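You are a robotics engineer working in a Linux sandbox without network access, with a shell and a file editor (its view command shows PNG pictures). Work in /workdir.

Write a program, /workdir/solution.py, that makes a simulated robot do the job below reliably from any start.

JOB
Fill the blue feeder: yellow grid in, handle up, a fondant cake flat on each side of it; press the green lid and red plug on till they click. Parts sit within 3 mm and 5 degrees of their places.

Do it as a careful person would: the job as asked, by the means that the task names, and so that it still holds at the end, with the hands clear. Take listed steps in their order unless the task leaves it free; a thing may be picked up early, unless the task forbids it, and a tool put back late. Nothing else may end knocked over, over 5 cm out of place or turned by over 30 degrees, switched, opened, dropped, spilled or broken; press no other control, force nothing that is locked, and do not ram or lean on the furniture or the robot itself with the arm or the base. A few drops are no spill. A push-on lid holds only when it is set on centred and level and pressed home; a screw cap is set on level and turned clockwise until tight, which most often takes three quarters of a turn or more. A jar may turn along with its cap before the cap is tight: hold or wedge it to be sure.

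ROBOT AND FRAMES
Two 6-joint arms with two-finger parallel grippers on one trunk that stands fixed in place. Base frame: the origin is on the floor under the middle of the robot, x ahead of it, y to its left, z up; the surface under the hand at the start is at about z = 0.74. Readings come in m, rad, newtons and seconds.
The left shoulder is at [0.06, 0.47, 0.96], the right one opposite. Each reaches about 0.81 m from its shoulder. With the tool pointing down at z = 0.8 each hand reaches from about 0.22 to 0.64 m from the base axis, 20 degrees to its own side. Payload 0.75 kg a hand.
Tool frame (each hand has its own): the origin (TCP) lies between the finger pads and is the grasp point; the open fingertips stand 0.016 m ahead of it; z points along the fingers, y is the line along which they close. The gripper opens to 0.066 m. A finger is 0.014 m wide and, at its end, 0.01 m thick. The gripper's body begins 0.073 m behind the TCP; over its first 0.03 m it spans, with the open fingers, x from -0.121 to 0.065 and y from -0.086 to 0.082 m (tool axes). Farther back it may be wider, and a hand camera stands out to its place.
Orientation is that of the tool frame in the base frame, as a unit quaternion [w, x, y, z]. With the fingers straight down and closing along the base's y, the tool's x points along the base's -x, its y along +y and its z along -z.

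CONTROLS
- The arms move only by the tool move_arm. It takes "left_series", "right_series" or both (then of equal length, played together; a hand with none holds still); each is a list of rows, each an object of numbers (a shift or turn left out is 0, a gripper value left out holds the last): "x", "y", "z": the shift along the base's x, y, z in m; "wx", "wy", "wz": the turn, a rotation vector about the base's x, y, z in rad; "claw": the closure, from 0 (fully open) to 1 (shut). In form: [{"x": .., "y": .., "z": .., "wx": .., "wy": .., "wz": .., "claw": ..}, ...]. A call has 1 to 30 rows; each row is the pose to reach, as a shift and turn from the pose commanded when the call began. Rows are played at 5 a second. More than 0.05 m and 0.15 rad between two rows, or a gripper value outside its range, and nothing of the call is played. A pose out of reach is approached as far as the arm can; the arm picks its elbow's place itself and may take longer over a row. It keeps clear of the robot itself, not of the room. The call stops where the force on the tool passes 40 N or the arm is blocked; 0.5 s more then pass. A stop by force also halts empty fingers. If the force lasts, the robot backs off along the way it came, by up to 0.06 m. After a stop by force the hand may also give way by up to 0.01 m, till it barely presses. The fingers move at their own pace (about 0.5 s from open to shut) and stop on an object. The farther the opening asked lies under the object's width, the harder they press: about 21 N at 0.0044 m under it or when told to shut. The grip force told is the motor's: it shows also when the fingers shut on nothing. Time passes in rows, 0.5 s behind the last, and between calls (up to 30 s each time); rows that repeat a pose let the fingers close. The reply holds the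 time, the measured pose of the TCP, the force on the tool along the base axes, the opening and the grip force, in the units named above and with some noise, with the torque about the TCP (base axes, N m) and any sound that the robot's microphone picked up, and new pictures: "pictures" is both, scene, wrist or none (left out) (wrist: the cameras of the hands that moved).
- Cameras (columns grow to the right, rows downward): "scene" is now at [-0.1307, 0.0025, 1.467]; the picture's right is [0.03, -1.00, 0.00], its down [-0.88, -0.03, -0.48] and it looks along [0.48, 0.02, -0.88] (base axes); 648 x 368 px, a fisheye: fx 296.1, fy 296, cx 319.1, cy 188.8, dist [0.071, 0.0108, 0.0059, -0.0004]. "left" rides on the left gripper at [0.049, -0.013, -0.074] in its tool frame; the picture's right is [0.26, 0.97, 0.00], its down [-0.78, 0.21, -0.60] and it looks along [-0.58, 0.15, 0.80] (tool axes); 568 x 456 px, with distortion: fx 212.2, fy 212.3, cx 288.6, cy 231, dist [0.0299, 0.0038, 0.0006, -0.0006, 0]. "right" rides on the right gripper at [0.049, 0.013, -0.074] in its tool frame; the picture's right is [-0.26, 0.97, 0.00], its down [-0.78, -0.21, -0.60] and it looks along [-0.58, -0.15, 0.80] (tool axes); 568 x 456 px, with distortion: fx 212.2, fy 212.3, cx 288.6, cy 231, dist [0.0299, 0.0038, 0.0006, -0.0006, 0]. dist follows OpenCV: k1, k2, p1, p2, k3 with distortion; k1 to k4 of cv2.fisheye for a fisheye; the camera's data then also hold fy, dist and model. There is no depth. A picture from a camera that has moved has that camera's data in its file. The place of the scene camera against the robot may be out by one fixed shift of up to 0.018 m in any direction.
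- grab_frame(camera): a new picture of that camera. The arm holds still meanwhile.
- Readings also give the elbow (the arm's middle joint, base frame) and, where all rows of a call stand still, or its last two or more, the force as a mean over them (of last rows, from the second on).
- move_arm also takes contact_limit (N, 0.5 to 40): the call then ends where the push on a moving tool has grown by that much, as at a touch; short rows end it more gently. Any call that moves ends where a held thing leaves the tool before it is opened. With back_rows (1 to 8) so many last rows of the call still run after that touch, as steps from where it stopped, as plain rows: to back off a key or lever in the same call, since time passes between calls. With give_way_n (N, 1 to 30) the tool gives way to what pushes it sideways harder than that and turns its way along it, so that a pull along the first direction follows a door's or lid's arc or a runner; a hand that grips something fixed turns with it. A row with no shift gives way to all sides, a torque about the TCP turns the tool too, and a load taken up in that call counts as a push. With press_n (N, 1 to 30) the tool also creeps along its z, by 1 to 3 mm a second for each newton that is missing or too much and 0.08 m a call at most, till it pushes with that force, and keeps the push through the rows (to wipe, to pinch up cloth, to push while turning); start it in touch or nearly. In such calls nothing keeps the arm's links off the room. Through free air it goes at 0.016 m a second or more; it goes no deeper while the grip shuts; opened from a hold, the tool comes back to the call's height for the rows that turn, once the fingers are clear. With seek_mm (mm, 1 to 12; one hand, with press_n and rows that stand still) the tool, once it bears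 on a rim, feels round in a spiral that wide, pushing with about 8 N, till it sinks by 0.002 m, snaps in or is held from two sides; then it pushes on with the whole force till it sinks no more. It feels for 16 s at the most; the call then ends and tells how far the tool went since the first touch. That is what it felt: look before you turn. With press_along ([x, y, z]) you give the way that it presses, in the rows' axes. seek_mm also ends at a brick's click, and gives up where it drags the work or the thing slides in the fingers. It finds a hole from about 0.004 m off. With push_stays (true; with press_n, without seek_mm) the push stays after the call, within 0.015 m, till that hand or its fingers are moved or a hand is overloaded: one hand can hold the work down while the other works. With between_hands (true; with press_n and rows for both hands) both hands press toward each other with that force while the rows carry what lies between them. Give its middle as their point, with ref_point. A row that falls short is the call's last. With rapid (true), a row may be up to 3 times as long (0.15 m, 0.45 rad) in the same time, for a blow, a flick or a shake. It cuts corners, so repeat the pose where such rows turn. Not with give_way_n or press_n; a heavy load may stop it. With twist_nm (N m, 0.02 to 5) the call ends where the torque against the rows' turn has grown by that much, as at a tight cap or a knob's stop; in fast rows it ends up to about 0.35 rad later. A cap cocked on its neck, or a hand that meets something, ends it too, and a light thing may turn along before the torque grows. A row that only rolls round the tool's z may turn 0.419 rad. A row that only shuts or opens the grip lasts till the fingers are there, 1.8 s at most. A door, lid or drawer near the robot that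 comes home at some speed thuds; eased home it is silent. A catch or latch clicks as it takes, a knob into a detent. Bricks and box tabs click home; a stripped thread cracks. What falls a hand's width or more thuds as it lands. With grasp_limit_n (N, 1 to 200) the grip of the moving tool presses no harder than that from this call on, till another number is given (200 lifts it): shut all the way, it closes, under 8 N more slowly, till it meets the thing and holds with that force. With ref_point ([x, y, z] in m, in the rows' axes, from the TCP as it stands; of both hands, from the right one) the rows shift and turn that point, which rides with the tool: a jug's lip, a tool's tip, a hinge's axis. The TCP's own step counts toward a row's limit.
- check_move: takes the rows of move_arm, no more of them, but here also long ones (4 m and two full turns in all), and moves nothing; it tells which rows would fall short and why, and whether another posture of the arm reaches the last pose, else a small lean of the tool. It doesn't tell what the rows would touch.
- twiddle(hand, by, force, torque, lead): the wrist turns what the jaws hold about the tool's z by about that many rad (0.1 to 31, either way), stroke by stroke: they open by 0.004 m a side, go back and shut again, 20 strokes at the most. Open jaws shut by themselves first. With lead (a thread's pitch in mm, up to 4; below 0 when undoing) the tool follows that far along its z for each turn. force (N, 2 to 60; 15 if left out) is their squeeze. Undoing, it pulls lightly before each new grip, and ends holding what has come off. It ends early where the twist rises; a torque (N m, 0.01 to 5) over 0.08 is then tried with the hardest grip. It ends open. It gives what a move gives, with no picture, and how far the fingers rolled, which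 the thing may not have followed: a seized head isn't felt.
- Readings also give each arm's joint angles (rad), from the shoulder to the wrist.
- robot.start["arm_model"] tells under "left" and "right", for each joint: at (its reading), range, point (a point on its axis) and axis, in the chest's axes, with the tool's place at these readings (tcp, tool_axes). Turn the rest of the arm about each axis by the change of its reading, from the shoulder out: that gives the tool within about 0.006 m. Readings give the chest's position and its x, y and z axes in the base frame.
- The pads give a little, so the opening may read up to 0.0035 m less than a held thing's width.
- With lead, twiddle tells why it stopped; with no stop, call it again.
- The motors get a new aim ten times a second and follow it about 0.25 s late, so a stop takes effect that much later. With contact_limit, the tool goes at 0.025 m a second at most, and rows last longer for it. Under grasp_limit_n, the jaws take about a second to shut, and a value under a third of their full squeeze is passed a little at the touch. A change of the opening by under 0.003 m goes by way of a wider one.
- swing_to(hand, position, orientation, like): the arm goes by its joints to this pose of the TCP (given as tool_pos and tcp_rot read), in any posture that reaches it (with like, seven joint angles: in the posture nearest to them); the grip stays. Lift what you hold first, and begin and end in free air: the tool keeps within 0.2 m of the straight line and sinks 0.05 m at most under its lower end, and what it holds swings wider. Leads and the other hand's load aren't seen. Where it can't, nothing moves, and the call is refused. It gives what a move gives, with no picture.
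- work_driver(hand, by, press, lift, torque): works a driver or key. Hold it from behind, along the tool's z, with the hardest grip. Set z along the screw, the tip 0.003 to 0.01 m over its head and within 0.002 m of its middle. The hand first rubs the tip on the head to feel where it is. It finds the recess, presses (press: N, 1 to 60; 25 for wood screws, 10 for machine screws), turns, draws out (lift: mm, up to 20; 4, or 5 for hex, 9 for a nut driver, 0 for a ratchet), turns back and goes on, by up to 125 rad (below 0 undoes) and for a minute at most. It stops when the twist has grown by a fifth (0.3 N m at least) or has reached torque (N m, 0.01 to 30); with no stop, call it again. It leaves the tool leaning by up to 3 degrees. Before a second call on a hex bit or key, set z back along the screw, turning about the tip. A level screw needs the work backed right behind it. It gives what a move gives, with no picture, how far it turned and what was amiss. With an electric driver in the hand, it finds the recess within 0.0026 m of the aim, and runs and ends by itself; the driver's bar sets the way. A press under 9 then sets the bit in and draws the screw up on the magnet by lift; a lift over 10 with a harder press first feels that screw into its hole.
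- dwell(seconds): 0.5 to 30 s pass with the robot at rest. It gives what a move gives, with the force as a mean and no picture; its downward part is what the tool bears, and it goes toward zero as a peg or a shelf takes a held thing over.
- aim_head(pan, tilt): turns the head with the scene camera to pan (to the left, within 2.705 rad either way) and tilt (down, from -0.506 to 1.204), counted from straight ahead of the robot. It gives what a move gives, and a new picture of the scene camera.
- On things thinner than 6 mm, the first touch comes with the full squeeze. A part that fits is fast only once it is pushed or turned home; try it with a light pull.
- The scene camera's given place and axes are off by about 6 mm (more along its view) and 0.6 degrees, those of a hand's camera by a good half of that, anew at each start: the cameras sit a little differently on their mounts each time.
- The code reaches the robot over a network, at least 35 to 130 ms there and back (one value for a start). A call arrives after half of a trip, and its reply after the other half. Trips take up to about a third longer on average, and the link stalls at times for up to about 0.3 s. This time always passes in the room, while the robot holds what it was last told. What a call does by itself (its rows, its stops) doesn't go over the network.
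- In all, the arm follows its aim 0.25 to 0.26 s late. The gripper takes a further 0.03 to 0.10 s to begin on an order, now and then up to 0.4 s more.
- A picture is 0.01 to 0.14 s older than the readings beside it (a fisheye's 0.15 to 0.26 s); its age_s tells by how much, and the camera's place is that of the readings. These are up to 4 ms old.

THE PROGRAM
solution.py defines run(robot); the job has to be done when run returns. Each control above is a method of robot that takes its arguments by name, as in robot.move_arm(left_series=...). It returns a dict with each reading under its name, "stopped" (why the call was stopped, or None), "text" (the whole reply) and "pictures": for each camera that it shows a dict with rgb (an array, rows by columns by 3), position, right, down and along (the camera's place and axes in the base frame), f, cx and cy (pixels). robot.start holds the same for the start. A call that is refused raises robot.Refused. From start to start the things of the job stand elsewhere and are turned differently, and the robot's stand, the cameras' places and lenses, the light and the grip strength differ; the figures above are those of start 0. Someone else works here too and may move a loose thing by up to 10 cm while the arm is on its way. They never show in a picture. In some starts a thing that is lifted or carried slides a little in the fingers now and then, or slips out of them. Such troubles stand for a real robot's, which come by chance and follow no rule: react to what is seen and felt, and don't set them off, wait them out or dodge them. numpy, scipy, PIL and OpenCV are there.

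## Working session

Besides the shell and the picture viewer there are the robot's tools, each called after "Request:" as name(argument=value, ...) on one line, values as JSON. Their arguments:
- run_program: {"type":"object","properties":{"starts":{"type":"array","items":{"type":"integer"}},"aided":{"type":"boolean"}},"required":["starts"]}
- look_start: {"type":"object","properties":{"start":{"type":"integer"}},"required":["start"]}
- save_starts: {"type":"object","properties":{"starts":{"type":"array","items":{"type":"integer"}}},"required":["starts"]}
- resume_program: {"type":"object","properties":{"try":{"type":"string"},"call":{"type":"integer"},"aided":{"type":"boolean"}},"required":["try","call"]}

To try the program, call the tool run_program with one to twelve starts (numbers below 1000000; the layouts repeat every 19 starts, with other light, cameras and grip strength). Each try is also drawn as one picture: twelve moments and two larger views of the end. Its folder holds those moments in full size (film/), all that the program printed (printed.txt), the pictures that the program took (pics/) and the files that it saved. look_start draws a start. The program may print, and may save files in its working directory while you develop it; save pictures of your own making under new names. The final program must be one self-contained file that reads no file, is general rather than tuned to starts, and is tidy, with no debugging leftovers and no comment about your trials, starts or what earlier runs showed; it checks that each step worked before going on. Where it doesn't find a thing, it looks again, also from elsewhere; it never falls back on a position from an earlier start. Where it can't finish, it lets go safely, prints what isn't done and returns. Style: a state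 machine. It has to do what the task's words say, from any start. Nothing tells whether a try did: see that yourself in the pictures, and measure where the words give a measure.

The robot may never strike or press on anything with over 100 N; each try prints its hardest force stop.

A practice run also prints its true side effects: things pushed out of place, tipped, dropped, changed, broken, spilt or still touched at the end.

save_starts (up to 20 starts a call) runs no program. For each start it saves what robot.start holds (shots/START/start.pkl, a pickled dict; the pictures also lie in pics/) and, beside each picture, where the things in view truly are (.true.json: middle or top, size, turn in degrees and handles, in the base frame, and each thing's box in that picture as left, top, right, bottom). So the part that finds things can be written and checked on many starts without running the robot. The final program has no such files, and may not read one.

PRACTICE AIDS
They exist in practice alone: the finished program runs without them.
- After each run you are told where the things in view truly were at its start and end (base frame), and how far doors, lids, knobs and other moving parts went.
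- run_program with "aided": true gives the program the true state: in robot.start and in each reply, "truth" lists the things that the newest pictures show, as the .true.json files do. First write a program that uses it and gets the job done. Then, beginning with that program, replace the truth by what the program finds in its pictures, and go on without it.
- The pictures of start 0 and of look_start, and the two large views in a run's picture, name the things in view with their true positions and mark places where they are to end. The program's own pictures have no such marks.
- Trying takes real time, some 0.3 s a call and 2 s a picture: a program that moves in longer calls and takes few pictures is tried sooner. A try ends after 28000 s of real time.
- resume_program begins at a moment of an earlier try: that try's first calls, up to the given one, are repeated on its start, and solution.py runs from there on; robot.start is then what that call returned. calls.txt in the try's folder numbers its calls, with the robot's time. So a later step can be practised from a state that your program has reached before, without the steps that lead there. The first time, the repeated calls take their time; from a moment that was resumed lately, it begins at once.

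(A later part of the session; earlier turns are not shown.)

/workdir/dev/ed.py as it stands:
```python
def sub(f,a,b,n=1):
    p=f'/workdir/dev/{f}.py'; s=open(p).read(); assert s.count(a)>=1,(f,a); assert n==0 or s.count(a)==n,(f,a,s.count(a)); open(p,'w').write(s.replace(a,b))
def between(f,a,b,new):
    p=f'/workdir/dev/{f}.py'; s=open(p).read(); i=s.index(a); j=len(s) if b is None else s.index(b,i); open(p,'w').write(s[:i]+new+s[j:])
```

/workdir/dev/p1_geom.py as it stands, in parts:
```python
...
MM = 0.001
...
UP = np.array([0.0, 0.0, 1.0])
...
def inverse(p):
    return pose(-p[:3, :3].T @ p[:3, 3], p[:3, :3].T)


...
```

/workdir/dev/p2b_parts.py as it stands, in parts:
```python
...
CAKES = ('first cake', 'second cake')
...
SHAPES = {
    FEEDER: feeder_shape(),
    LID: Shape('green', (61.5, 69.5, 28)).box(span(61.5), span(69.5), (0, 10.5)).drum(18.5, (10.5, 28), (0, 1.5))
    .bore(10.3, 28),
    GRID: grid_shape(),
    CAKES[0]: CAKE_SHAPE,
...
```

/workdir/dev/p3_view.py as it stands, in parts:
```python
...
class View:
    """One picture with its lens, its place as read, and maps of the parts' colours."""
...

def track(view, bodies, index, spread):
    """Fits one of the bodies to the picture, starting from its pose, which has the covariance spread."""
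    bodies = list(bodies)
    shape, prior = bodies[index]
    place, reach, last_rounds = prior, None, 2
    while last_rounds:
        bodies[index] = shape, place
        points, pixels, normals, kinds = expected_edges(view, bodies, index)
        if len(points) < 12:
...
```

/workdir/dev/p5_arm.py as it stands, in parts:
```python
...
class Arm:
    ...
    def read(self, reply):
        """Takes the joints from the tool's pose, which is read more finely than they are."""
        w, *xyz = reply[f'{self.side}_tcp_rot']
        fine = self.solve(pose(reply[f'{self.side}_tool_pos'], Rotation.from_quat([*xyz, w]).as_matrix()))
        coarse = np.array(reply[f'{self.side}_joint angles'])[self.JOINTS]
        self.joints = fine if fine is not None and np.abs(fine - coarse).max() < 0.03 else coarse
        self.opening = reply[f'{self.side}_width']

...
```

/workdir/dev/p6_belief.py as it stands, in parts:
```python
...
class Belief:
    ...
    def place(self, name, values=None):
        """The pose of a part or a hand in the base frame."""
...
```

View /workdir/my/a.png

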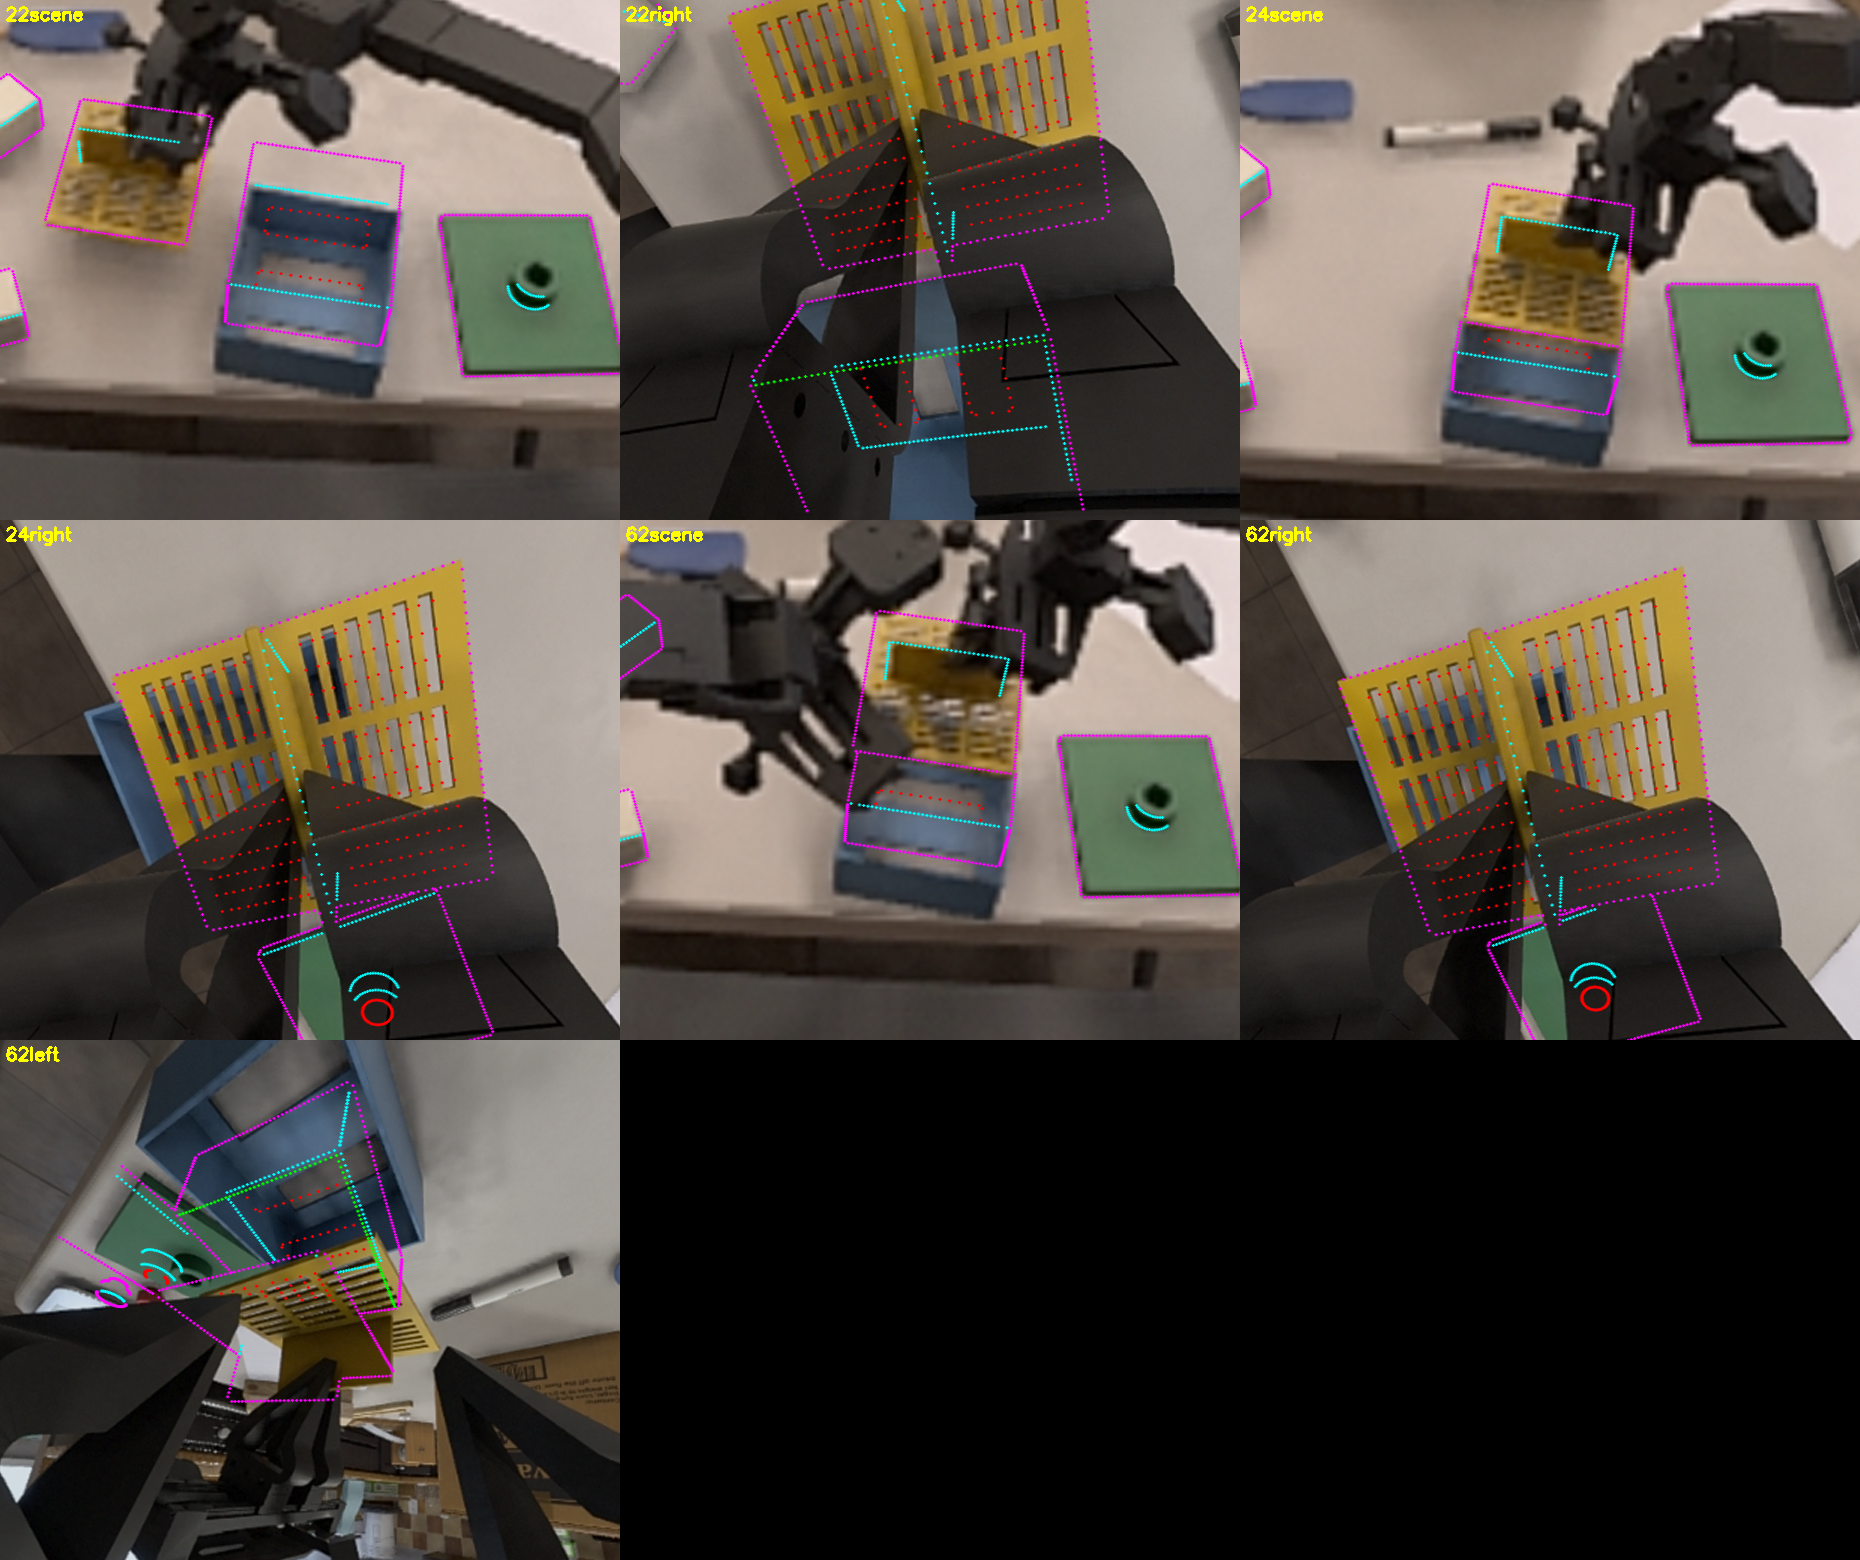

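```bash
cd /workdir && grep -n "plan second\|plan first" runs/018_start27/trace.txt; cut -c1-250 runs/018_start27/trace.txt | awk '/FINAL offset first/{f=1} f'; echo; cut -c1-250 runs/018_start29/trace.txt | grep -v "   see" | head -120
```

```text
37: 45 plan first cake left 2.2 tilt 15
67: 88 plan second cake left 27.0 tilt 30
94:120 plan second cake left 30.8 tilt 35
117:161 plan second cake left 28.7 tilt 30
 88 FINAL offset first cake [-0.4 -0.5 0.3 0.0 -0.2 -0.1] TRUE -1.2 -0.5 z766 yaw0 feeder [515, 53, 767]
 88 == choose first cake
 88 plan second cake left 27.0 tilt 30
 88 == approach second cake
 92    see l:seco 0.86/69/3
 92 == reach second cake
 94    see l:seco 0.86/101/2
 98    steer 1.6/11 0.8/5 0.4/3 0.9/1 [1.3 -0.3 0.9 -0.5 -0.1 0.1]
 99    see l:seco 0.84/101/0
 99    grip error [1.3 -0.4 0.6 -0.4 -0.2 0.1]
 99 == grasp second cake
100    width 0.0413
102    see l:seco 0.77/92/0
102    in hand [0.9 -0.1 0.1 0.3 0.3 -0.1]
102 == carry second cake
104    see r:feed 0.87/280/1  s:feed 0.88/167/3  l:feed 0.82/48/2
107    see l:seco 0.69/83/32  r:seco 0.44/94/-1  r:feed 0.95/261/2  s:seco 0.84/69/0  s:feed 0.90/130/2  l:feed 0.80/58/1
107    offset [2.1 0.4 66.0 -0.2 -0.6 0.5] in hand [2.5 -0.1 3.5 0.2 -0.6 -0.1] TRUE 1.2 0.5 z831 yaw1 feeder [515, 53, 767]
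107 == align second cake
112    steer 1.4/12 0.5/12 0.9/4 1.3/0 0.6/2 0.6/-2 [0.9 -0.1 -1.7 -0.2 -0.6 0.4]
113    see l:seco 0.61/77/0  r:seco 0.77/121/3  r:feed 0.95/246/2  s:seco 0.84/55/1  s:feed 0.87/118/2  l:feed 0.77/58/3
113    offset [-0.8 -0.5 52.4 -0.6 -0.0 0.3] in hand [2.4 -0.1 3.3 0.3 -0.5 -0.2] TRUE -0.8 -0.6 z818 yaw0 feeder [515, 53, 767]
113 == lower_cake second cake
117    TEXT stopped in row 1 (left hand): the held thing left the tool; the commanded pose is now the measured one
117 TROUBLE stopped in row 1 (left hand): the held thing left the tool; the commanded pose is now the measured one
117 == recover second cake
119 == choose second cake
120    searched left missing ['second cake']
120    searched right missing []
120 plan second cake left 30.8 tilt 35
120 == approach second cake
123    see l:seco 0.71/55/48
123 == reach second cake
125    see l:seco 0.90/69/4
130    steer 0.3/19 0.9/19 1.3/19 1.3/18 1.4/18 1.4/18 [1.6 -1.4 18.2 -0.6 -0.3 -0.0]
131    see l:seco 0.87/65/1
131    grip error [1.3 -1.3 18.6 -0.7 -0.3 -0.3]
134    see l:seco 0.84/65/1
139    steer 0.5/19 0.9/18 0.7/19 0.9/19 1.0/18 1.2/18 [1.6 -0.9 18.3 -1.7 -0.5 0.2]
140    see l:seco 0.89/67/3
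140    grip error [0.8 -0.6 18.2 -1.9 -0.2 0.4]
143    see l:seco 0.86/62/1
148    steer 1.8/18 0.8/19 0.9/18 1.7/18 2.0/18 2.0/18 [2.7 -1.3 17.9 -2.1 -1.0 -0.2]
149    see l:seco 0.92/69/9
149    grip error [1.4 -0.7 17.3 -2.2 -0.5 0.0]
152    see l:seco 0.92/70/5
158    steer 1.7/18 1.8/18 2.1/18 2.3/18 2.2/18 2.2/18 [3.3 -0.1 18.1 -2.8 1.3 -0.0]
159    see l:seco 0.91/69/10
159    grip error [2.7 0.7 18.2 -3.1 1.7 0.3]
160 TROUBLE the fingers won't come to the second cake
160 == recover second cake
161 == choose second cake
161 plan second cake left 28.7 tilt 30
161 == approach second cake
163    see l:seco 0.78/44/2
163 == reach second cake
165    see l:seco 0.92/62/3
171    steer 1.7/17 0.5/17 1.5/16 1.7/15 1.7/15 1.7/15 1.9/15 [2.3 -1.7 14.8 -1.4 -0.9 -0.2]
172    see l:seco 0.92/65/30
172    grip error [-1.5 1.7 15.4 -1.5 -1.0 1.7]
175    see l:seco 0.91/65/0
180    steer 0.8/19 0.1/18 1.0/17 1.2/17 1.2/17 1.3/17 [1.6 -1.0 17.0 -1.3 -0.8 -0.2]
181    see l:seco 0.91/65/7
181    grip error [0.3 -0.0 17.3 -1.2 -0.4 0.1]
184    see l:seco 0.90/63/1
190    steer 1.8/18 0.8/16 0.9/16 1.3/16 1.3/16 1.3/15 1.3/15 [1.8 -0.7 15.2 -1.8 -0.5 -0.0]
191    see l:seco 0.86/58/13
191    grip error [-0.5 -0.0 15.0 -1.6 -0.0 0.1]
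194    see l:seco 0.82/60/6
200    steer 1.5/20 1.6/17 1.4/17 1.5/17 1.8/17 1.6/17 1.7/17 [2.6 -0.1 16.9 -3.0 0.4 0.3]
201    see l:seco 0.88/54/20
201    grip error [1.8 2.3 17.2 -2.9 1.0 0.7]
202 TROUBLE the fingers won't come to the second cake
202 == recover second cake
203 == choose second cake
203 == inspect second cake
208    see l:seco 0.90/46/2  s:seco 0.74/37/9
210    see l:feed 0.93/315/292  s:feed 0.81/163/8
210 == choose second cake
210 == give_up second cake

  0 mount left False
  0 mount right True
  0 == survey 
  4 mount left True
  5 known ['feeder', 'lid', 'grid', 'first cake', 'second cake', 'plug']
  5 == choose 
  5 plan grid left 3.6 tilt 0
  5 == approach grid
  9 == reach grid
 18    steer 1.4/29 0.2/25 1.4/21 1.1/17 0.2/13 0.1/9 0.1/6 0.1/1 [-0.1 0.2 1.2 0.1 -0.0 -0.1]
 19    grip error [-0.2 -0.1 0.3 0.0 -0.0 -0.1]
 19 == grasp grid
 20    width 0.0029
 22    in hand [0.1 -0.3 -0.5 0.4 0.0 -0.2]
 22 == carry grid
 28    offset [3.3 7.9 69.6 1.1 -1.8 -0.2] in hand [0.1 -0.2 -0.5 0.5 -0.0 -0.2] TRUE 0.9 8.0 z837 yaw0 feeder [286, 66, 767]
 28 == align grid
 38    steer 4.2/10 2.8/10 1.7/10 1.8/8 1.7/4 1.3/0 1.1/-0 1.4/-0 0.9/0 [-0.6 -0.3 0.1 0.3 -0.0 -0.2]
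 39    offset [-1.7 0.1 58.1 -0.7 -0.0 -0.5] in hand [0.2 -0.2 -0.5 0.5 -0.1 -0.2] TRUE -2.0 -0.0 z824 yaw-0 feeder [286, 66, 767]
 42    steer 2.5/1 2.8/1 1.5/1 0.6/1 [-0.2 0.3 1.3 0.5 -0.8 0.1]
 43    offset [0.1 -0.1 58.6 -1.0 -0.6 0.1] in hand [0.2 -0.2 -0.5 0.6 -0.0 -0.2] TRUE -1.0 -0.0 z825 yaw1 feeder [286, 66, 767]
 43 == lower grid
 49    steer 0.3/19 0.3/15 0.7/10 1.1/6 0.7/2 1.1/-0 0.8/-0 [0.5 0.0 -0.4 0.4 -1.1 0.2]
 50    offset [0.0 -0.5 39.7 -1.2 -0.7 0.2] in hand [0.0 -0.2 -0.5 0.6 0.1 -0.1] TRUE -1.0 -0.0 z806 yaw1 feeder [286, 66, 767]
 52    offset [0.9 0.4 0.5 0.1 0.1 0.0] in hand [0.2 -0.5 -0.7 1.0 0.2 -0.2] TRUE 1.0 0.0 z766 yaw0 feeder [286, 66, 767]
 52 == release grid
 54 == check grid
 55 FINAL offset grid [1.4 0.4 0.8 0.2 0.4 -0.1] TRUE 1.0 0.0 z767 yaw0 feeder [286, 66, 767]
 55 == choose grid
 55 plan first cake left 0.4 tilt 0
 55 == approach first cake
 59 == reach first cake
 65    steer 0.6/9 0.2/6 0.0/3 0.5/-1 [0.4 0.6 -1.0 -0.1 -0.2 0.0]
 66    grip error [1.0 0.5 -1.2 -0.0 -0.1 0.2]
 66 == grasp first cake
 67    width 0.0419
 69    in hand [-1.4 0.1 -0.9 0.3 -2.1 0.6]
 69 == carry first cake
 74    offset [5.0 4.8 65.3 1.5 -2.5 0.4] in hand [-1.0 0.0 -1.6 0.3 -1.2 0.2] TRUE 4.5 4.6 z830 yaw1 feeder [286, 66, 767]
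 74 == align first cake
 78    steer 1.3/7 1.0/4 0.4/3 0.5/1 [0.3 -0.6 0.6 -0.7 -0.1 -0.0]
 79    offset [-0.1 -0.7 53.9 0.1 0.4 0.3] in hand [-0.9 -0.1 -1.9 0.4 -1.1 0.2] TRUE 0.6 -0.5 z819 yaw1 feeder [286, 66, 767]
 79 == lower_cake first cake
 87    steer 1.0/30 0.3/27 1.0/24 0.4/20 0.4/16 0.3/12 0.9/8 0.3/4 0.7/-0 [0.0 0.8 -0.3 -0.6 -0.1 0.2]
 88    offset [1.2 0.2 23.5 0.1 0.5 0.3] in hand [-0.8 -0.1 -2.1 0.5 -1.0 0.2] TRUE 1.6 -0.5 z789 yaw1 feeder [286, 66, 767]
 88    tips 3.1 off 1.14
 88 == release first cake
 90 == check first cake
 91 FINAL offset first cake [2.2 -0.1 0.7 0.3 0.1 0.2] TRUE 2.5 0.5 z766 yaw1 feeder [286, 66, 767]
 91 == choose first cake
 91 plan second cake left 0.7 tilt 0
 91 == approach second cake
 95 == reach second cake
101    steer 1.3/17 0.3/13 0.8/8 0.7/4 0.5/0 [0.5 0.4 0.5 0.1 -0.2 0.2]
102    grip error [0.3 0.7 -0.8 0.2 -0.3 0.0]
102 == grasp second cake
103    width 0.0414
105    in hand [1.4 0.0 -0.9 -0.0 -1.5 -0.0]
105 == carry second cake
110    offset [-0.0 1.5 79.7 2.7 -1.8 -0.5] in hand [1.8 0.2 -1.6 -0.0 -0.8 0.4] TRUE -0.6 0.5 z845 yaw0 feeder [286, 66, 767]
110 == align second cake
114    steer 1.9/9 0.3/4 0.7/0 [-0.1 1.0 0.0 0.5 0.1 0.1]
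115    offset [1.3 0.4 54.2 0.3 -0.7 0.3] in hand [1.9 0.2 -1.8 -0.1 -0.7 0.4] TRUE 1.4 0.5 z819 yaw1 feeder [286, 66, 767]
115 == lower_cake second cake
123    steer 1.3/30 0.3/27 0.2/23 1.4/19 0.3/15 0.5/10 0.9/6 1.2/2 1.0/1 [0.5 -0.7 0.6 0.2 -0.1 -0.0]
124    offset [-2.6 -0.8 25.0 -0.2 0.8 0.2] in hand [1.8 0.4 -1.9 -0.3 -0.9 0.3] TRUE -2.5 -0.5 z790 yaw1 feeder [286, 66, 767]
124    tips 4.8 off 2.61
126    steer 2.6/1 1.5/0 0.7/0 [-0.4 -0.4 0.4 -0.2 0.0 0.2]
127    offset [-0.1 0.2 25.0 -0.1 0.4 0.2] in hand [1.8 0.5 -1.9 -0.5 -1.1 0.2] TRUE 0.4 0.5 z789 yaw1 feeder [286, 66, 767]
127    tips 4.7 off 0.35
127 == release second cake
129 == check second cake
130 FINAL offset second cake [0.8 0.5 0.3 0.0 -0.4 0.1] TRUE 0.4 0.5 z766 yaw1 feeder [286, 66, 767]
130 == choose second cake
130 plan lid right 0.6 tilt 10
130 == approach lid
136 == reach lid
143    steer 1.5/20 1.2/16 0.9/14 0.8/10 0.5/5 1.0/0 [-0.5 -1.3 0.5 -0.2 0.3 0.0]
144    grip error [-0.2 -1.2 0.4 0.0 0.3 -0.0]
144 == grasp lid
145    width 0.0369
147    in hand [-0.6 0.0 0.4 0.2 0.0 0.2]
147 == carry lid
153    offset [-3.6 1.8 29.5 0.1 1.0 0.5] in hand [-0.5 0.0 0.5 0.3 0.0 0.1] TRUE -4.0 0.9 z829 yaw1 feeder [286, 66, 767]
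153 == align lid
157    steer 2.6/9 2.0/9 1.1/4 0.5/1 [-0.3 0.1 0.9 0.4 0.1 0.2]
158    offset [0.1 0.7 15.8 0.2 -0.3 0.2] in hand [-0.5 0.1 0.5 0.3 0.0 0.1] TRUE 0.0 -1.0 z815 yaw1 feeder [286, 66, 767]
158 == lower lid
165    steer 0.9/14 1.1/9 1.0/6 1.5/1 1.2/1 1.2/1 1.1/1 0.7/1 [-0.6 0.2 1.4 0.2 -0.4 -0.1]
166    offset [0.5 0.3 2.8 -0.5 -0.2 0.0] in hand [-0.5 0.1 0.4 0.2 0.1 0.2] TRUE 0.0 -1.0 z802 yaw0 feeder [286, 66, 767]
166 == press lid
167    TEXT heard: snap
167    press 16 [-5.5, -12.6, 22.1] [0.2828, 0.0737, 0.8187] [-3.9 0.2 0.6 -0.1 0.4 0.4]
168    eased [-1.9, -4.8, -2.8] [0.2827, 0.0733, 0.8188]
168 == release lid
170 == check lid
171 FINAL offset lid [0.3 0.8 0.7 -0.2 -0.1 0.0] TRUE 0.0 0.0 z800 yaw0 feeder [286, 66, 767]
171 == choose lid
171 plan plug right 0.6 tilt 10
171 == approach plug
175 == reach plug
182    steer 1.7/17 0.7/14 0.4/10 0.3/6 0.7/2 0.7/-1 [0.3 1.0 -0.6 0.2 -0.2 0.1]
183    grip error [-0.2 0.2 -0.9 -0.1 -0.1 0.3]
183 == grasp plug
184    width 0.0287
186    in hand [0.1 0.0 -1.2 0.0 1.7 -0.0]
186 == carry plug
193    offset [5.9 -6.0 23.5 -0.9 -3.0 0.0] in hand [0.7 0.1 -2.0 -0.1 2.5 0.0] TRUE 5.1 -4.9 z841 yaw81 feeder [286, 66, 800]
193 == align plug
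205    steer 2.6/8 0.7/7 4.8/0 3.1/1 1.2/3 3.3/3 2.3/2 2.6/1 2.0/1 0.2/2 3.0/2 0.3/1 [0.1 0.2 1.5 0.6 0.3 -0.0]
206    offset [-0.2 0.1 16.4 -0.5 0.4 0.0] in hand [0.7 0.1 -1.9 -0.1 2.7 0.0] TRUE 0.0 0.0 z834 yaw81 feeder [286, 66, 800]
206 == lower plug
211    steer 0.3/15 2.2/13 1.4/8 1.6/5 0.5/4 0.7/-1 [0.1 0.4 -0.9 0.3 0.3 -0.1]
212    TEXT heard: snap
212    offset [0.1 -0.0 -0.6 -0.1 0.0 0.0] in hand [0.7 0.1 -1.7 0.1 3.1 -0.0] TRUE 0.0 0.0 z817 yaw81 feeder [286, 66, 800]
212 == press plug
212 == release plug
214 == check plug
215 FINAL offset plug [0.2 0.2 -0.5 -0.2 0.1 0.0] TRUE 0.0 0.0 z817 yaw81 feeder [286, 66, 800]
215 == choose plug
```

View /workdir/runs/018_start27/film.png

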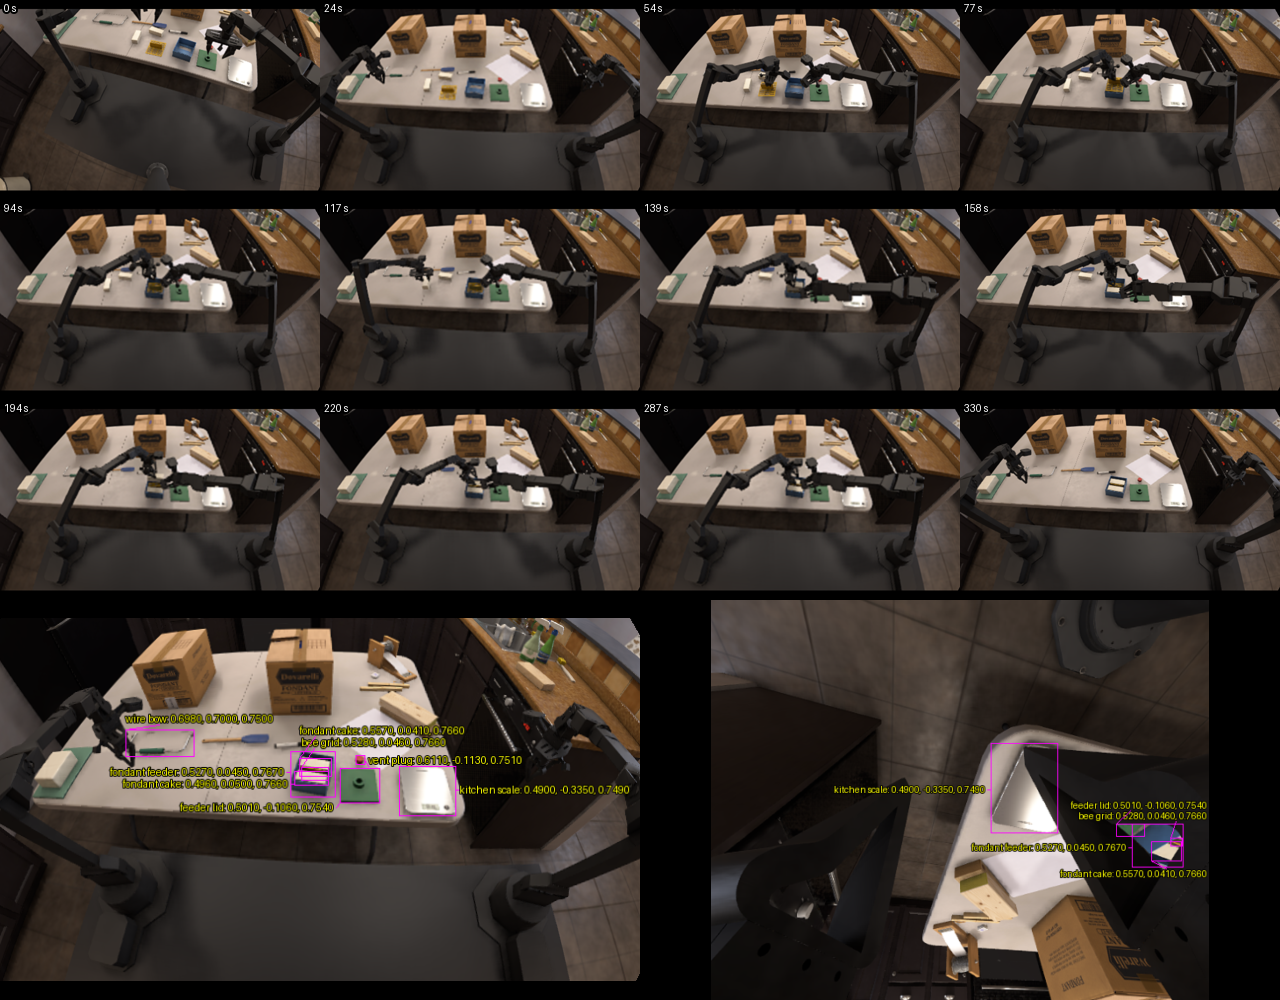

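View /workdir/runs/018_start29/film.png

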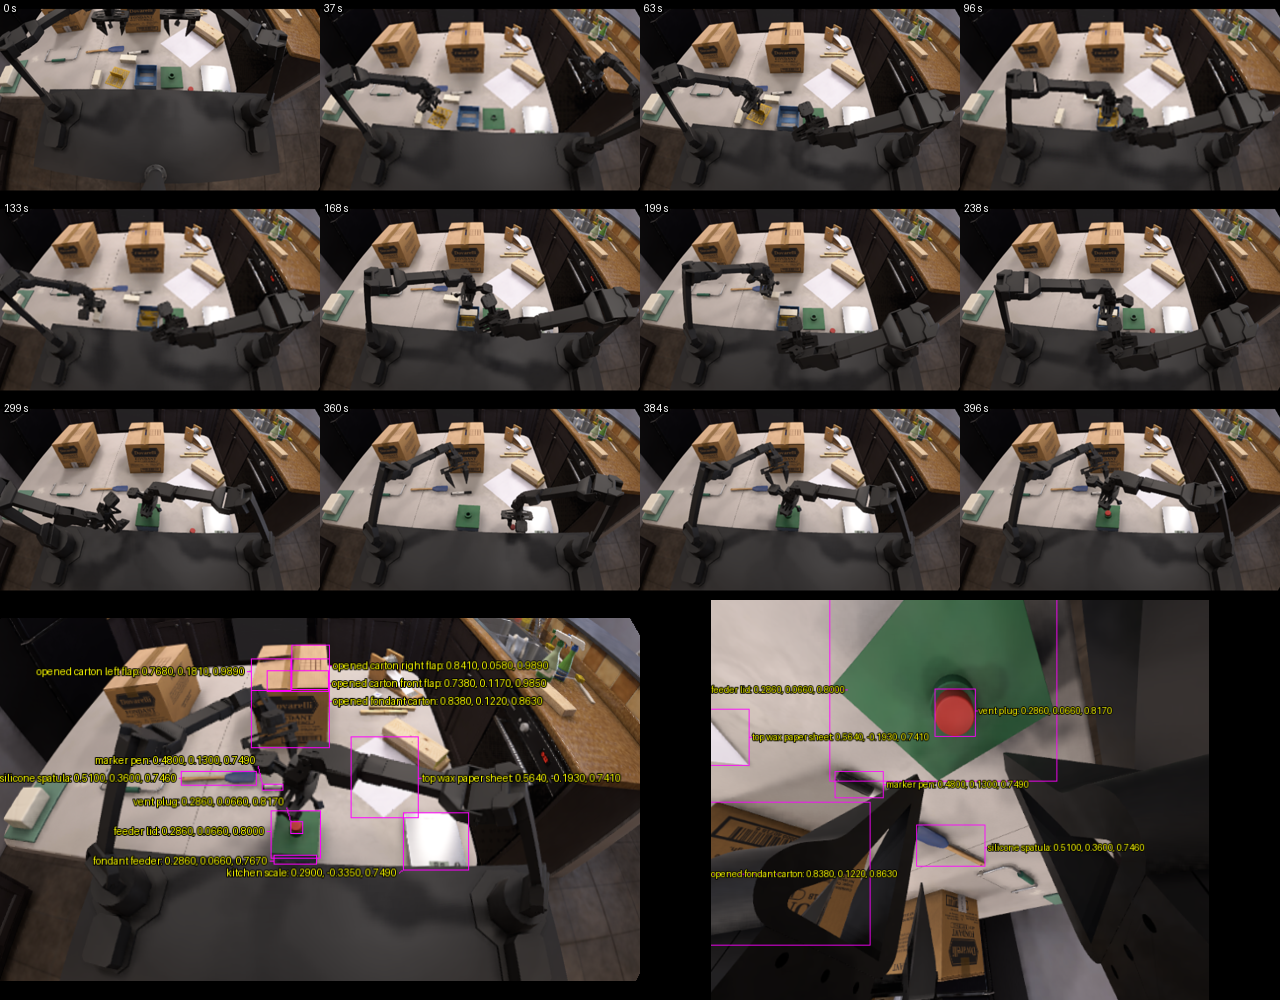

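```bash
cd /workdir && python3 - <<'EOF'
exec(open('/workdir/dev/lib.py').read())
log=pickle.load(open('runs/018_start27/log.pkl','rb'))
for i in (113,117,118,119,120,123,125,131,140,163,210):
    T=log[i][2].get('truth') or []
    print(i,log[i][0],log[i][2]['left_width'],[(t['name'][-6:],np.round(np.array(t['centre'])*1e3).tolist(),t['yaw']) for t in T if t['name'] in('fondant cake','fondant feeder')])
print(log[117][2]['text'])
EOF
```

```text
113 move_arm 0.0411 [('feeder', [515.0, 53.0, 767.0], -94.0), ('t cake', [547.0, 50.0, 818.0], 86.0), ('t cake', [484.0, 54.0, 766.0], 86.0)]
117 move_arm 0.0 [('feeder', [515.0, 53.0, 767.0], -94.0), ('t cake', [545.0, 52.0, 766.0], 86.0), ('t cake', [484.0, 54.0, 766.0], 86.0)]
118 move_arm 0.054 [('feeder', [515.0, 53.0, 767.0], -94.0), ('t cake', [545.0, 52.0, 766.0], 86.0), ('t cake', [484.0, 54.0, 766.0], 86.0)]
119 move_arm 0.054 [('feeder', [515.0, 53.0, 767.0], -94.0), ('t cake', [545.0, 52.0, 766.0], 86.0), ('t cake', [484.0, 54.0, 766.0], 86.0)]
120 move_arm 0.054 [('feeder', [515.0, 53.0, 767.0], -94.0), ('t cake', [545.0, 52.0, 766.0], 86.0), ('t cake', [484.0, 54.0, 766.0], 86.0)]
123 move_arm 0.0618 [('feeder', [515.0, 53.0, 767.0], -94.0), ('t cake', [545.0, 52.0, 766.0], 86.0), ('t cake', [484.0, 54.0, 766.0], 86.0)]
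125 move_arm 0.0618 [('feeder', [515.0, 53.0, 767.0], -94.0), ('t cake', [545.0, 52.0, 766.0], 86.0), ('t cake', [484.0, 54.0, 766.0], 86.0)]
131 move_arm 0.0615 [('feeder', [515.0, 52.0, 767.0], -94.0), ('t cake', [545.0, 52.0, 766.0], 86.0), ('t cake', [484.0, 54.0, 766.0], 86.0)]
140 move_arm 0.0615 [('feeder', [517.0, 52.0, 767.0], -95.0), ('t cake', [547.0, 51.0, 766.0], 85.0), ('t cake', [485.0, 54.0, 766.0], 85.0)]
163 move_arm 0.0621 [('feeder', [519.0, 50.0, 767.0], -96.0), ('t cake', [549.0, 48.0, 766.0], 84.0), ('t cake', [487.0, 53.0, 766.0], 84.0)]
210 move_arm 0.066 [('feeder', [527.0, 45.0, 767.0], -100.0), ('t cake', [557.0, 41.0, 766.0], 80.0), ('t cake', [496.0, 50.0, 766.0], 80.0)]
t: 204.8
left_tool_pos: [0.5435, 0.0528, 0.8393]
left_tcp_rot: [0.176, 0.703, 0.662, -0.19]
left_contact_force: [-11.0, 6.9, -0.5]
left_moment: [-0.2, -0.1, 0.13]
left_width: 0.0
left_grip_force: 20.6
left_joint angles: [0.576, 1.033, 0.0, 0.705, 0.492, 1.176, -1.197]
left_elbow: [0.3018, 0.311, 1.0613]
right_tool_pos: [0.4491, -0.0278, 0.9001]
right_tcp_rot: [0.353, -0.216, 0.906, 0.09]
right_contact_force: [-1.0, -2.2, -1.2]
right_moment: [0.21, -0.02, 0.1]
right_width: 0.0659
right_grip_force: 0.0
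right_joint angles: [0.953, 0.524, 0.0, 1.545, -0.707, 0.49, 1.018]
right_elbow: [0.176, -0.3077, 1.191]
left joints allow a turn about the tool's z of: [1.745, -4.189]
chest position: [0.0001, 0.0001, 0.9599]
chest axes: [[1.0, 0.0, 0.0], [0.0, 1.0, 0.0], [0.0, 0.0, 1.0]]
head pan, tilt: [0.052, 0.949]
stopped in row 1 (left hand): the held thing left the tool; the commanded pose is now the measured one
```

```bash
cd /workdir && grep -l "left the tool" runs/*/trace.txt runs/*/printed.txt runs/*/calls.txt 2>/dev/null; grep -B6 -A8 "TEXT.*left the tool" runs/01[0-5]*/trace.txt | cut -c1-220 | head -60; ls runs
```

```text
runs/009_start20/trace.txt
runs/018_start27/trace.txt
runs/009_start20/printed.txt
runs/018_start27/printed.txt
002_start1
003_start0
004_start0
004_start11
005_start0
006_start0
007_start0
008_start0
009_start20
009_start21
009_start22
010_start0
011_start20
012_start20
013_start20
014_start20
015_start20
016_start22
017_start21
018_start27
018_start29
018_start34
```

```bash
cd /workdir && python3 - <<'EOF'
exec(open('/workdir/dev/ed.py').read())
sub('p3_view','''def track(view''','''def spill(view, shape, place):
    """How much of a part's colour shows close round its outline, against how much shows within it."""
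    rows, columns = np.nonzero(view.maps[shape.colour][::2, ::2] > 0.95)
    eye, rays = inverse(place)[:3, 3], view.rays(np.c_[columns, rows][::1 + len(rows) // 3000] * 2) @ place[:3, :3]
    half = np.array([shape.half_length, shape.half_width, shape.height / 2])

    def meets(margin):
        ends = [(UP * half + sign * (half + margin) - eye) / (rays + 1e-12) for sign in (-1, 1)]
        return np.maximum(*ends).min(1) > np.minimum(*ends).max(1).clip(0)

    within = meets(4 * MM + 2 * np.linalg.norm(eye) / view.focal[0])
    return (meets(np.array([45, 45, 0]) * MM) & ~within).sum() / (within.sum() + 10)


def track(view''')
EOF
cat > dev/t12.py <<'EOF'
exec(open('/workdir/dev/lib.py').read())
R={}
for run in sys.argv[1:]:
  log=pickle.load(open(f'runs/{run}/log.pkl','rb')); whites={c:View(p).white for c,p in log[0][2]['pictures'].items()}
  for i,(name,kw,rep,ex) in enumerate(log):
    for c,b in ex.get('bodies',{}).items():
        todo=[(n,p) for n,p in b if n in ex['names'] and n not in CAKES]
        if not todo: continue
        v=View(rep['pictures'][c],whites[c])
        for n,p in todo: R.setdefault((run,n,c[0]),[]).append((i,spill(v,SHAPES[n],p)))
for k,r in sorted(R.items()): print(*k,len(r),' '.join(f'{i}:{s:.2f}' for i,s in r if s>0.03))
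EOF
python3 dev/t12.py 016_start22 017_start21 018_start34 018_start27 018_start29
```

```text
016_start22 feeder l 29 
016_start22 feeder r 29 239:0.18
016_start22 feeder s 29 
016_start22 grid l 9 
016_start22 grid r 5 
016_start22 grid s 5 
016_start22 lid l 11 
016_start22 lid r 15 
016_start22 lid s 11 
016_start22 plug l 4 
016_start22 plug r 8 
016_start22 plug s 4 
017_start21 feeder l 23 
017_start21 feeder r 24 189:0.20 203:1.70
017_start21 feeder s 24 
017_start21 grid l 11 
017_start21 grid r 5 
017_start21 grid s 6 
017_start21 lid l 9 
017_start21 lid r 14 155:0.19
017_start21 lid s 9 
017_start21 plug l 4 
017_start21 plug r 8 
017_start21 plug s 4 
018_start27 feeder l 15 
018_start27 feeder r 14 
018_start27 feeder s 15 
018_start27 grid l 9 
018_start27 grid r 5 
018_start27 grid s 5 
018_start29 feeder l 23 
018_start29 feeder r 23 
018_start29 feeder s 23 
018_start29 grid l 10 
018_start29 grid r 6 
018_start29 grid s 6 
018_start29 lid l 9 
018_start29 lid r 13 
018_start29 lid s 9 
018_start29 plug l 4 
018_start29 plug r 8 
018_start29 plug s 4 
018_start34 feeder l 34 62:0.57 64:0.44 69:0.52 72:0.51 85:0.60 89:0.34 91:0.43 97:0.52 108:0.56 111:0.32 113:0.41 120:0.50 132:0.55
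018_start34 feeder r 39 24:1.52 35:2.25 45:2.29 57:1.44 62:0.44 64:2.79 69:2.25 72:2.20 85:1.34 89:1.38 91:2.40 97:2.24 108:1.18 111:0.91 113:2.77 120:2.42 132:1.28
018_start34 feeder s 39 22:0.22 24:0.45 35:0.55 45:0.54 57:0.52 62:0.43 64:0.52 69:0.58 72:0.58 85:0.56 89:0.35 91:0.50 97:0.55 108:0.43 111:0.37 113:0.49 120:0.56 132:0.58
018_start34 grid l 19 
018_start34 grid r 27 
018_start34 grid s 19 
018_start34 lid l 9 
018_start34 lid r 13 
018_start34 lid s 9 
018_start34 plug l 4 
018_start34 plug r 8 
018_start34 plug s 4 
```

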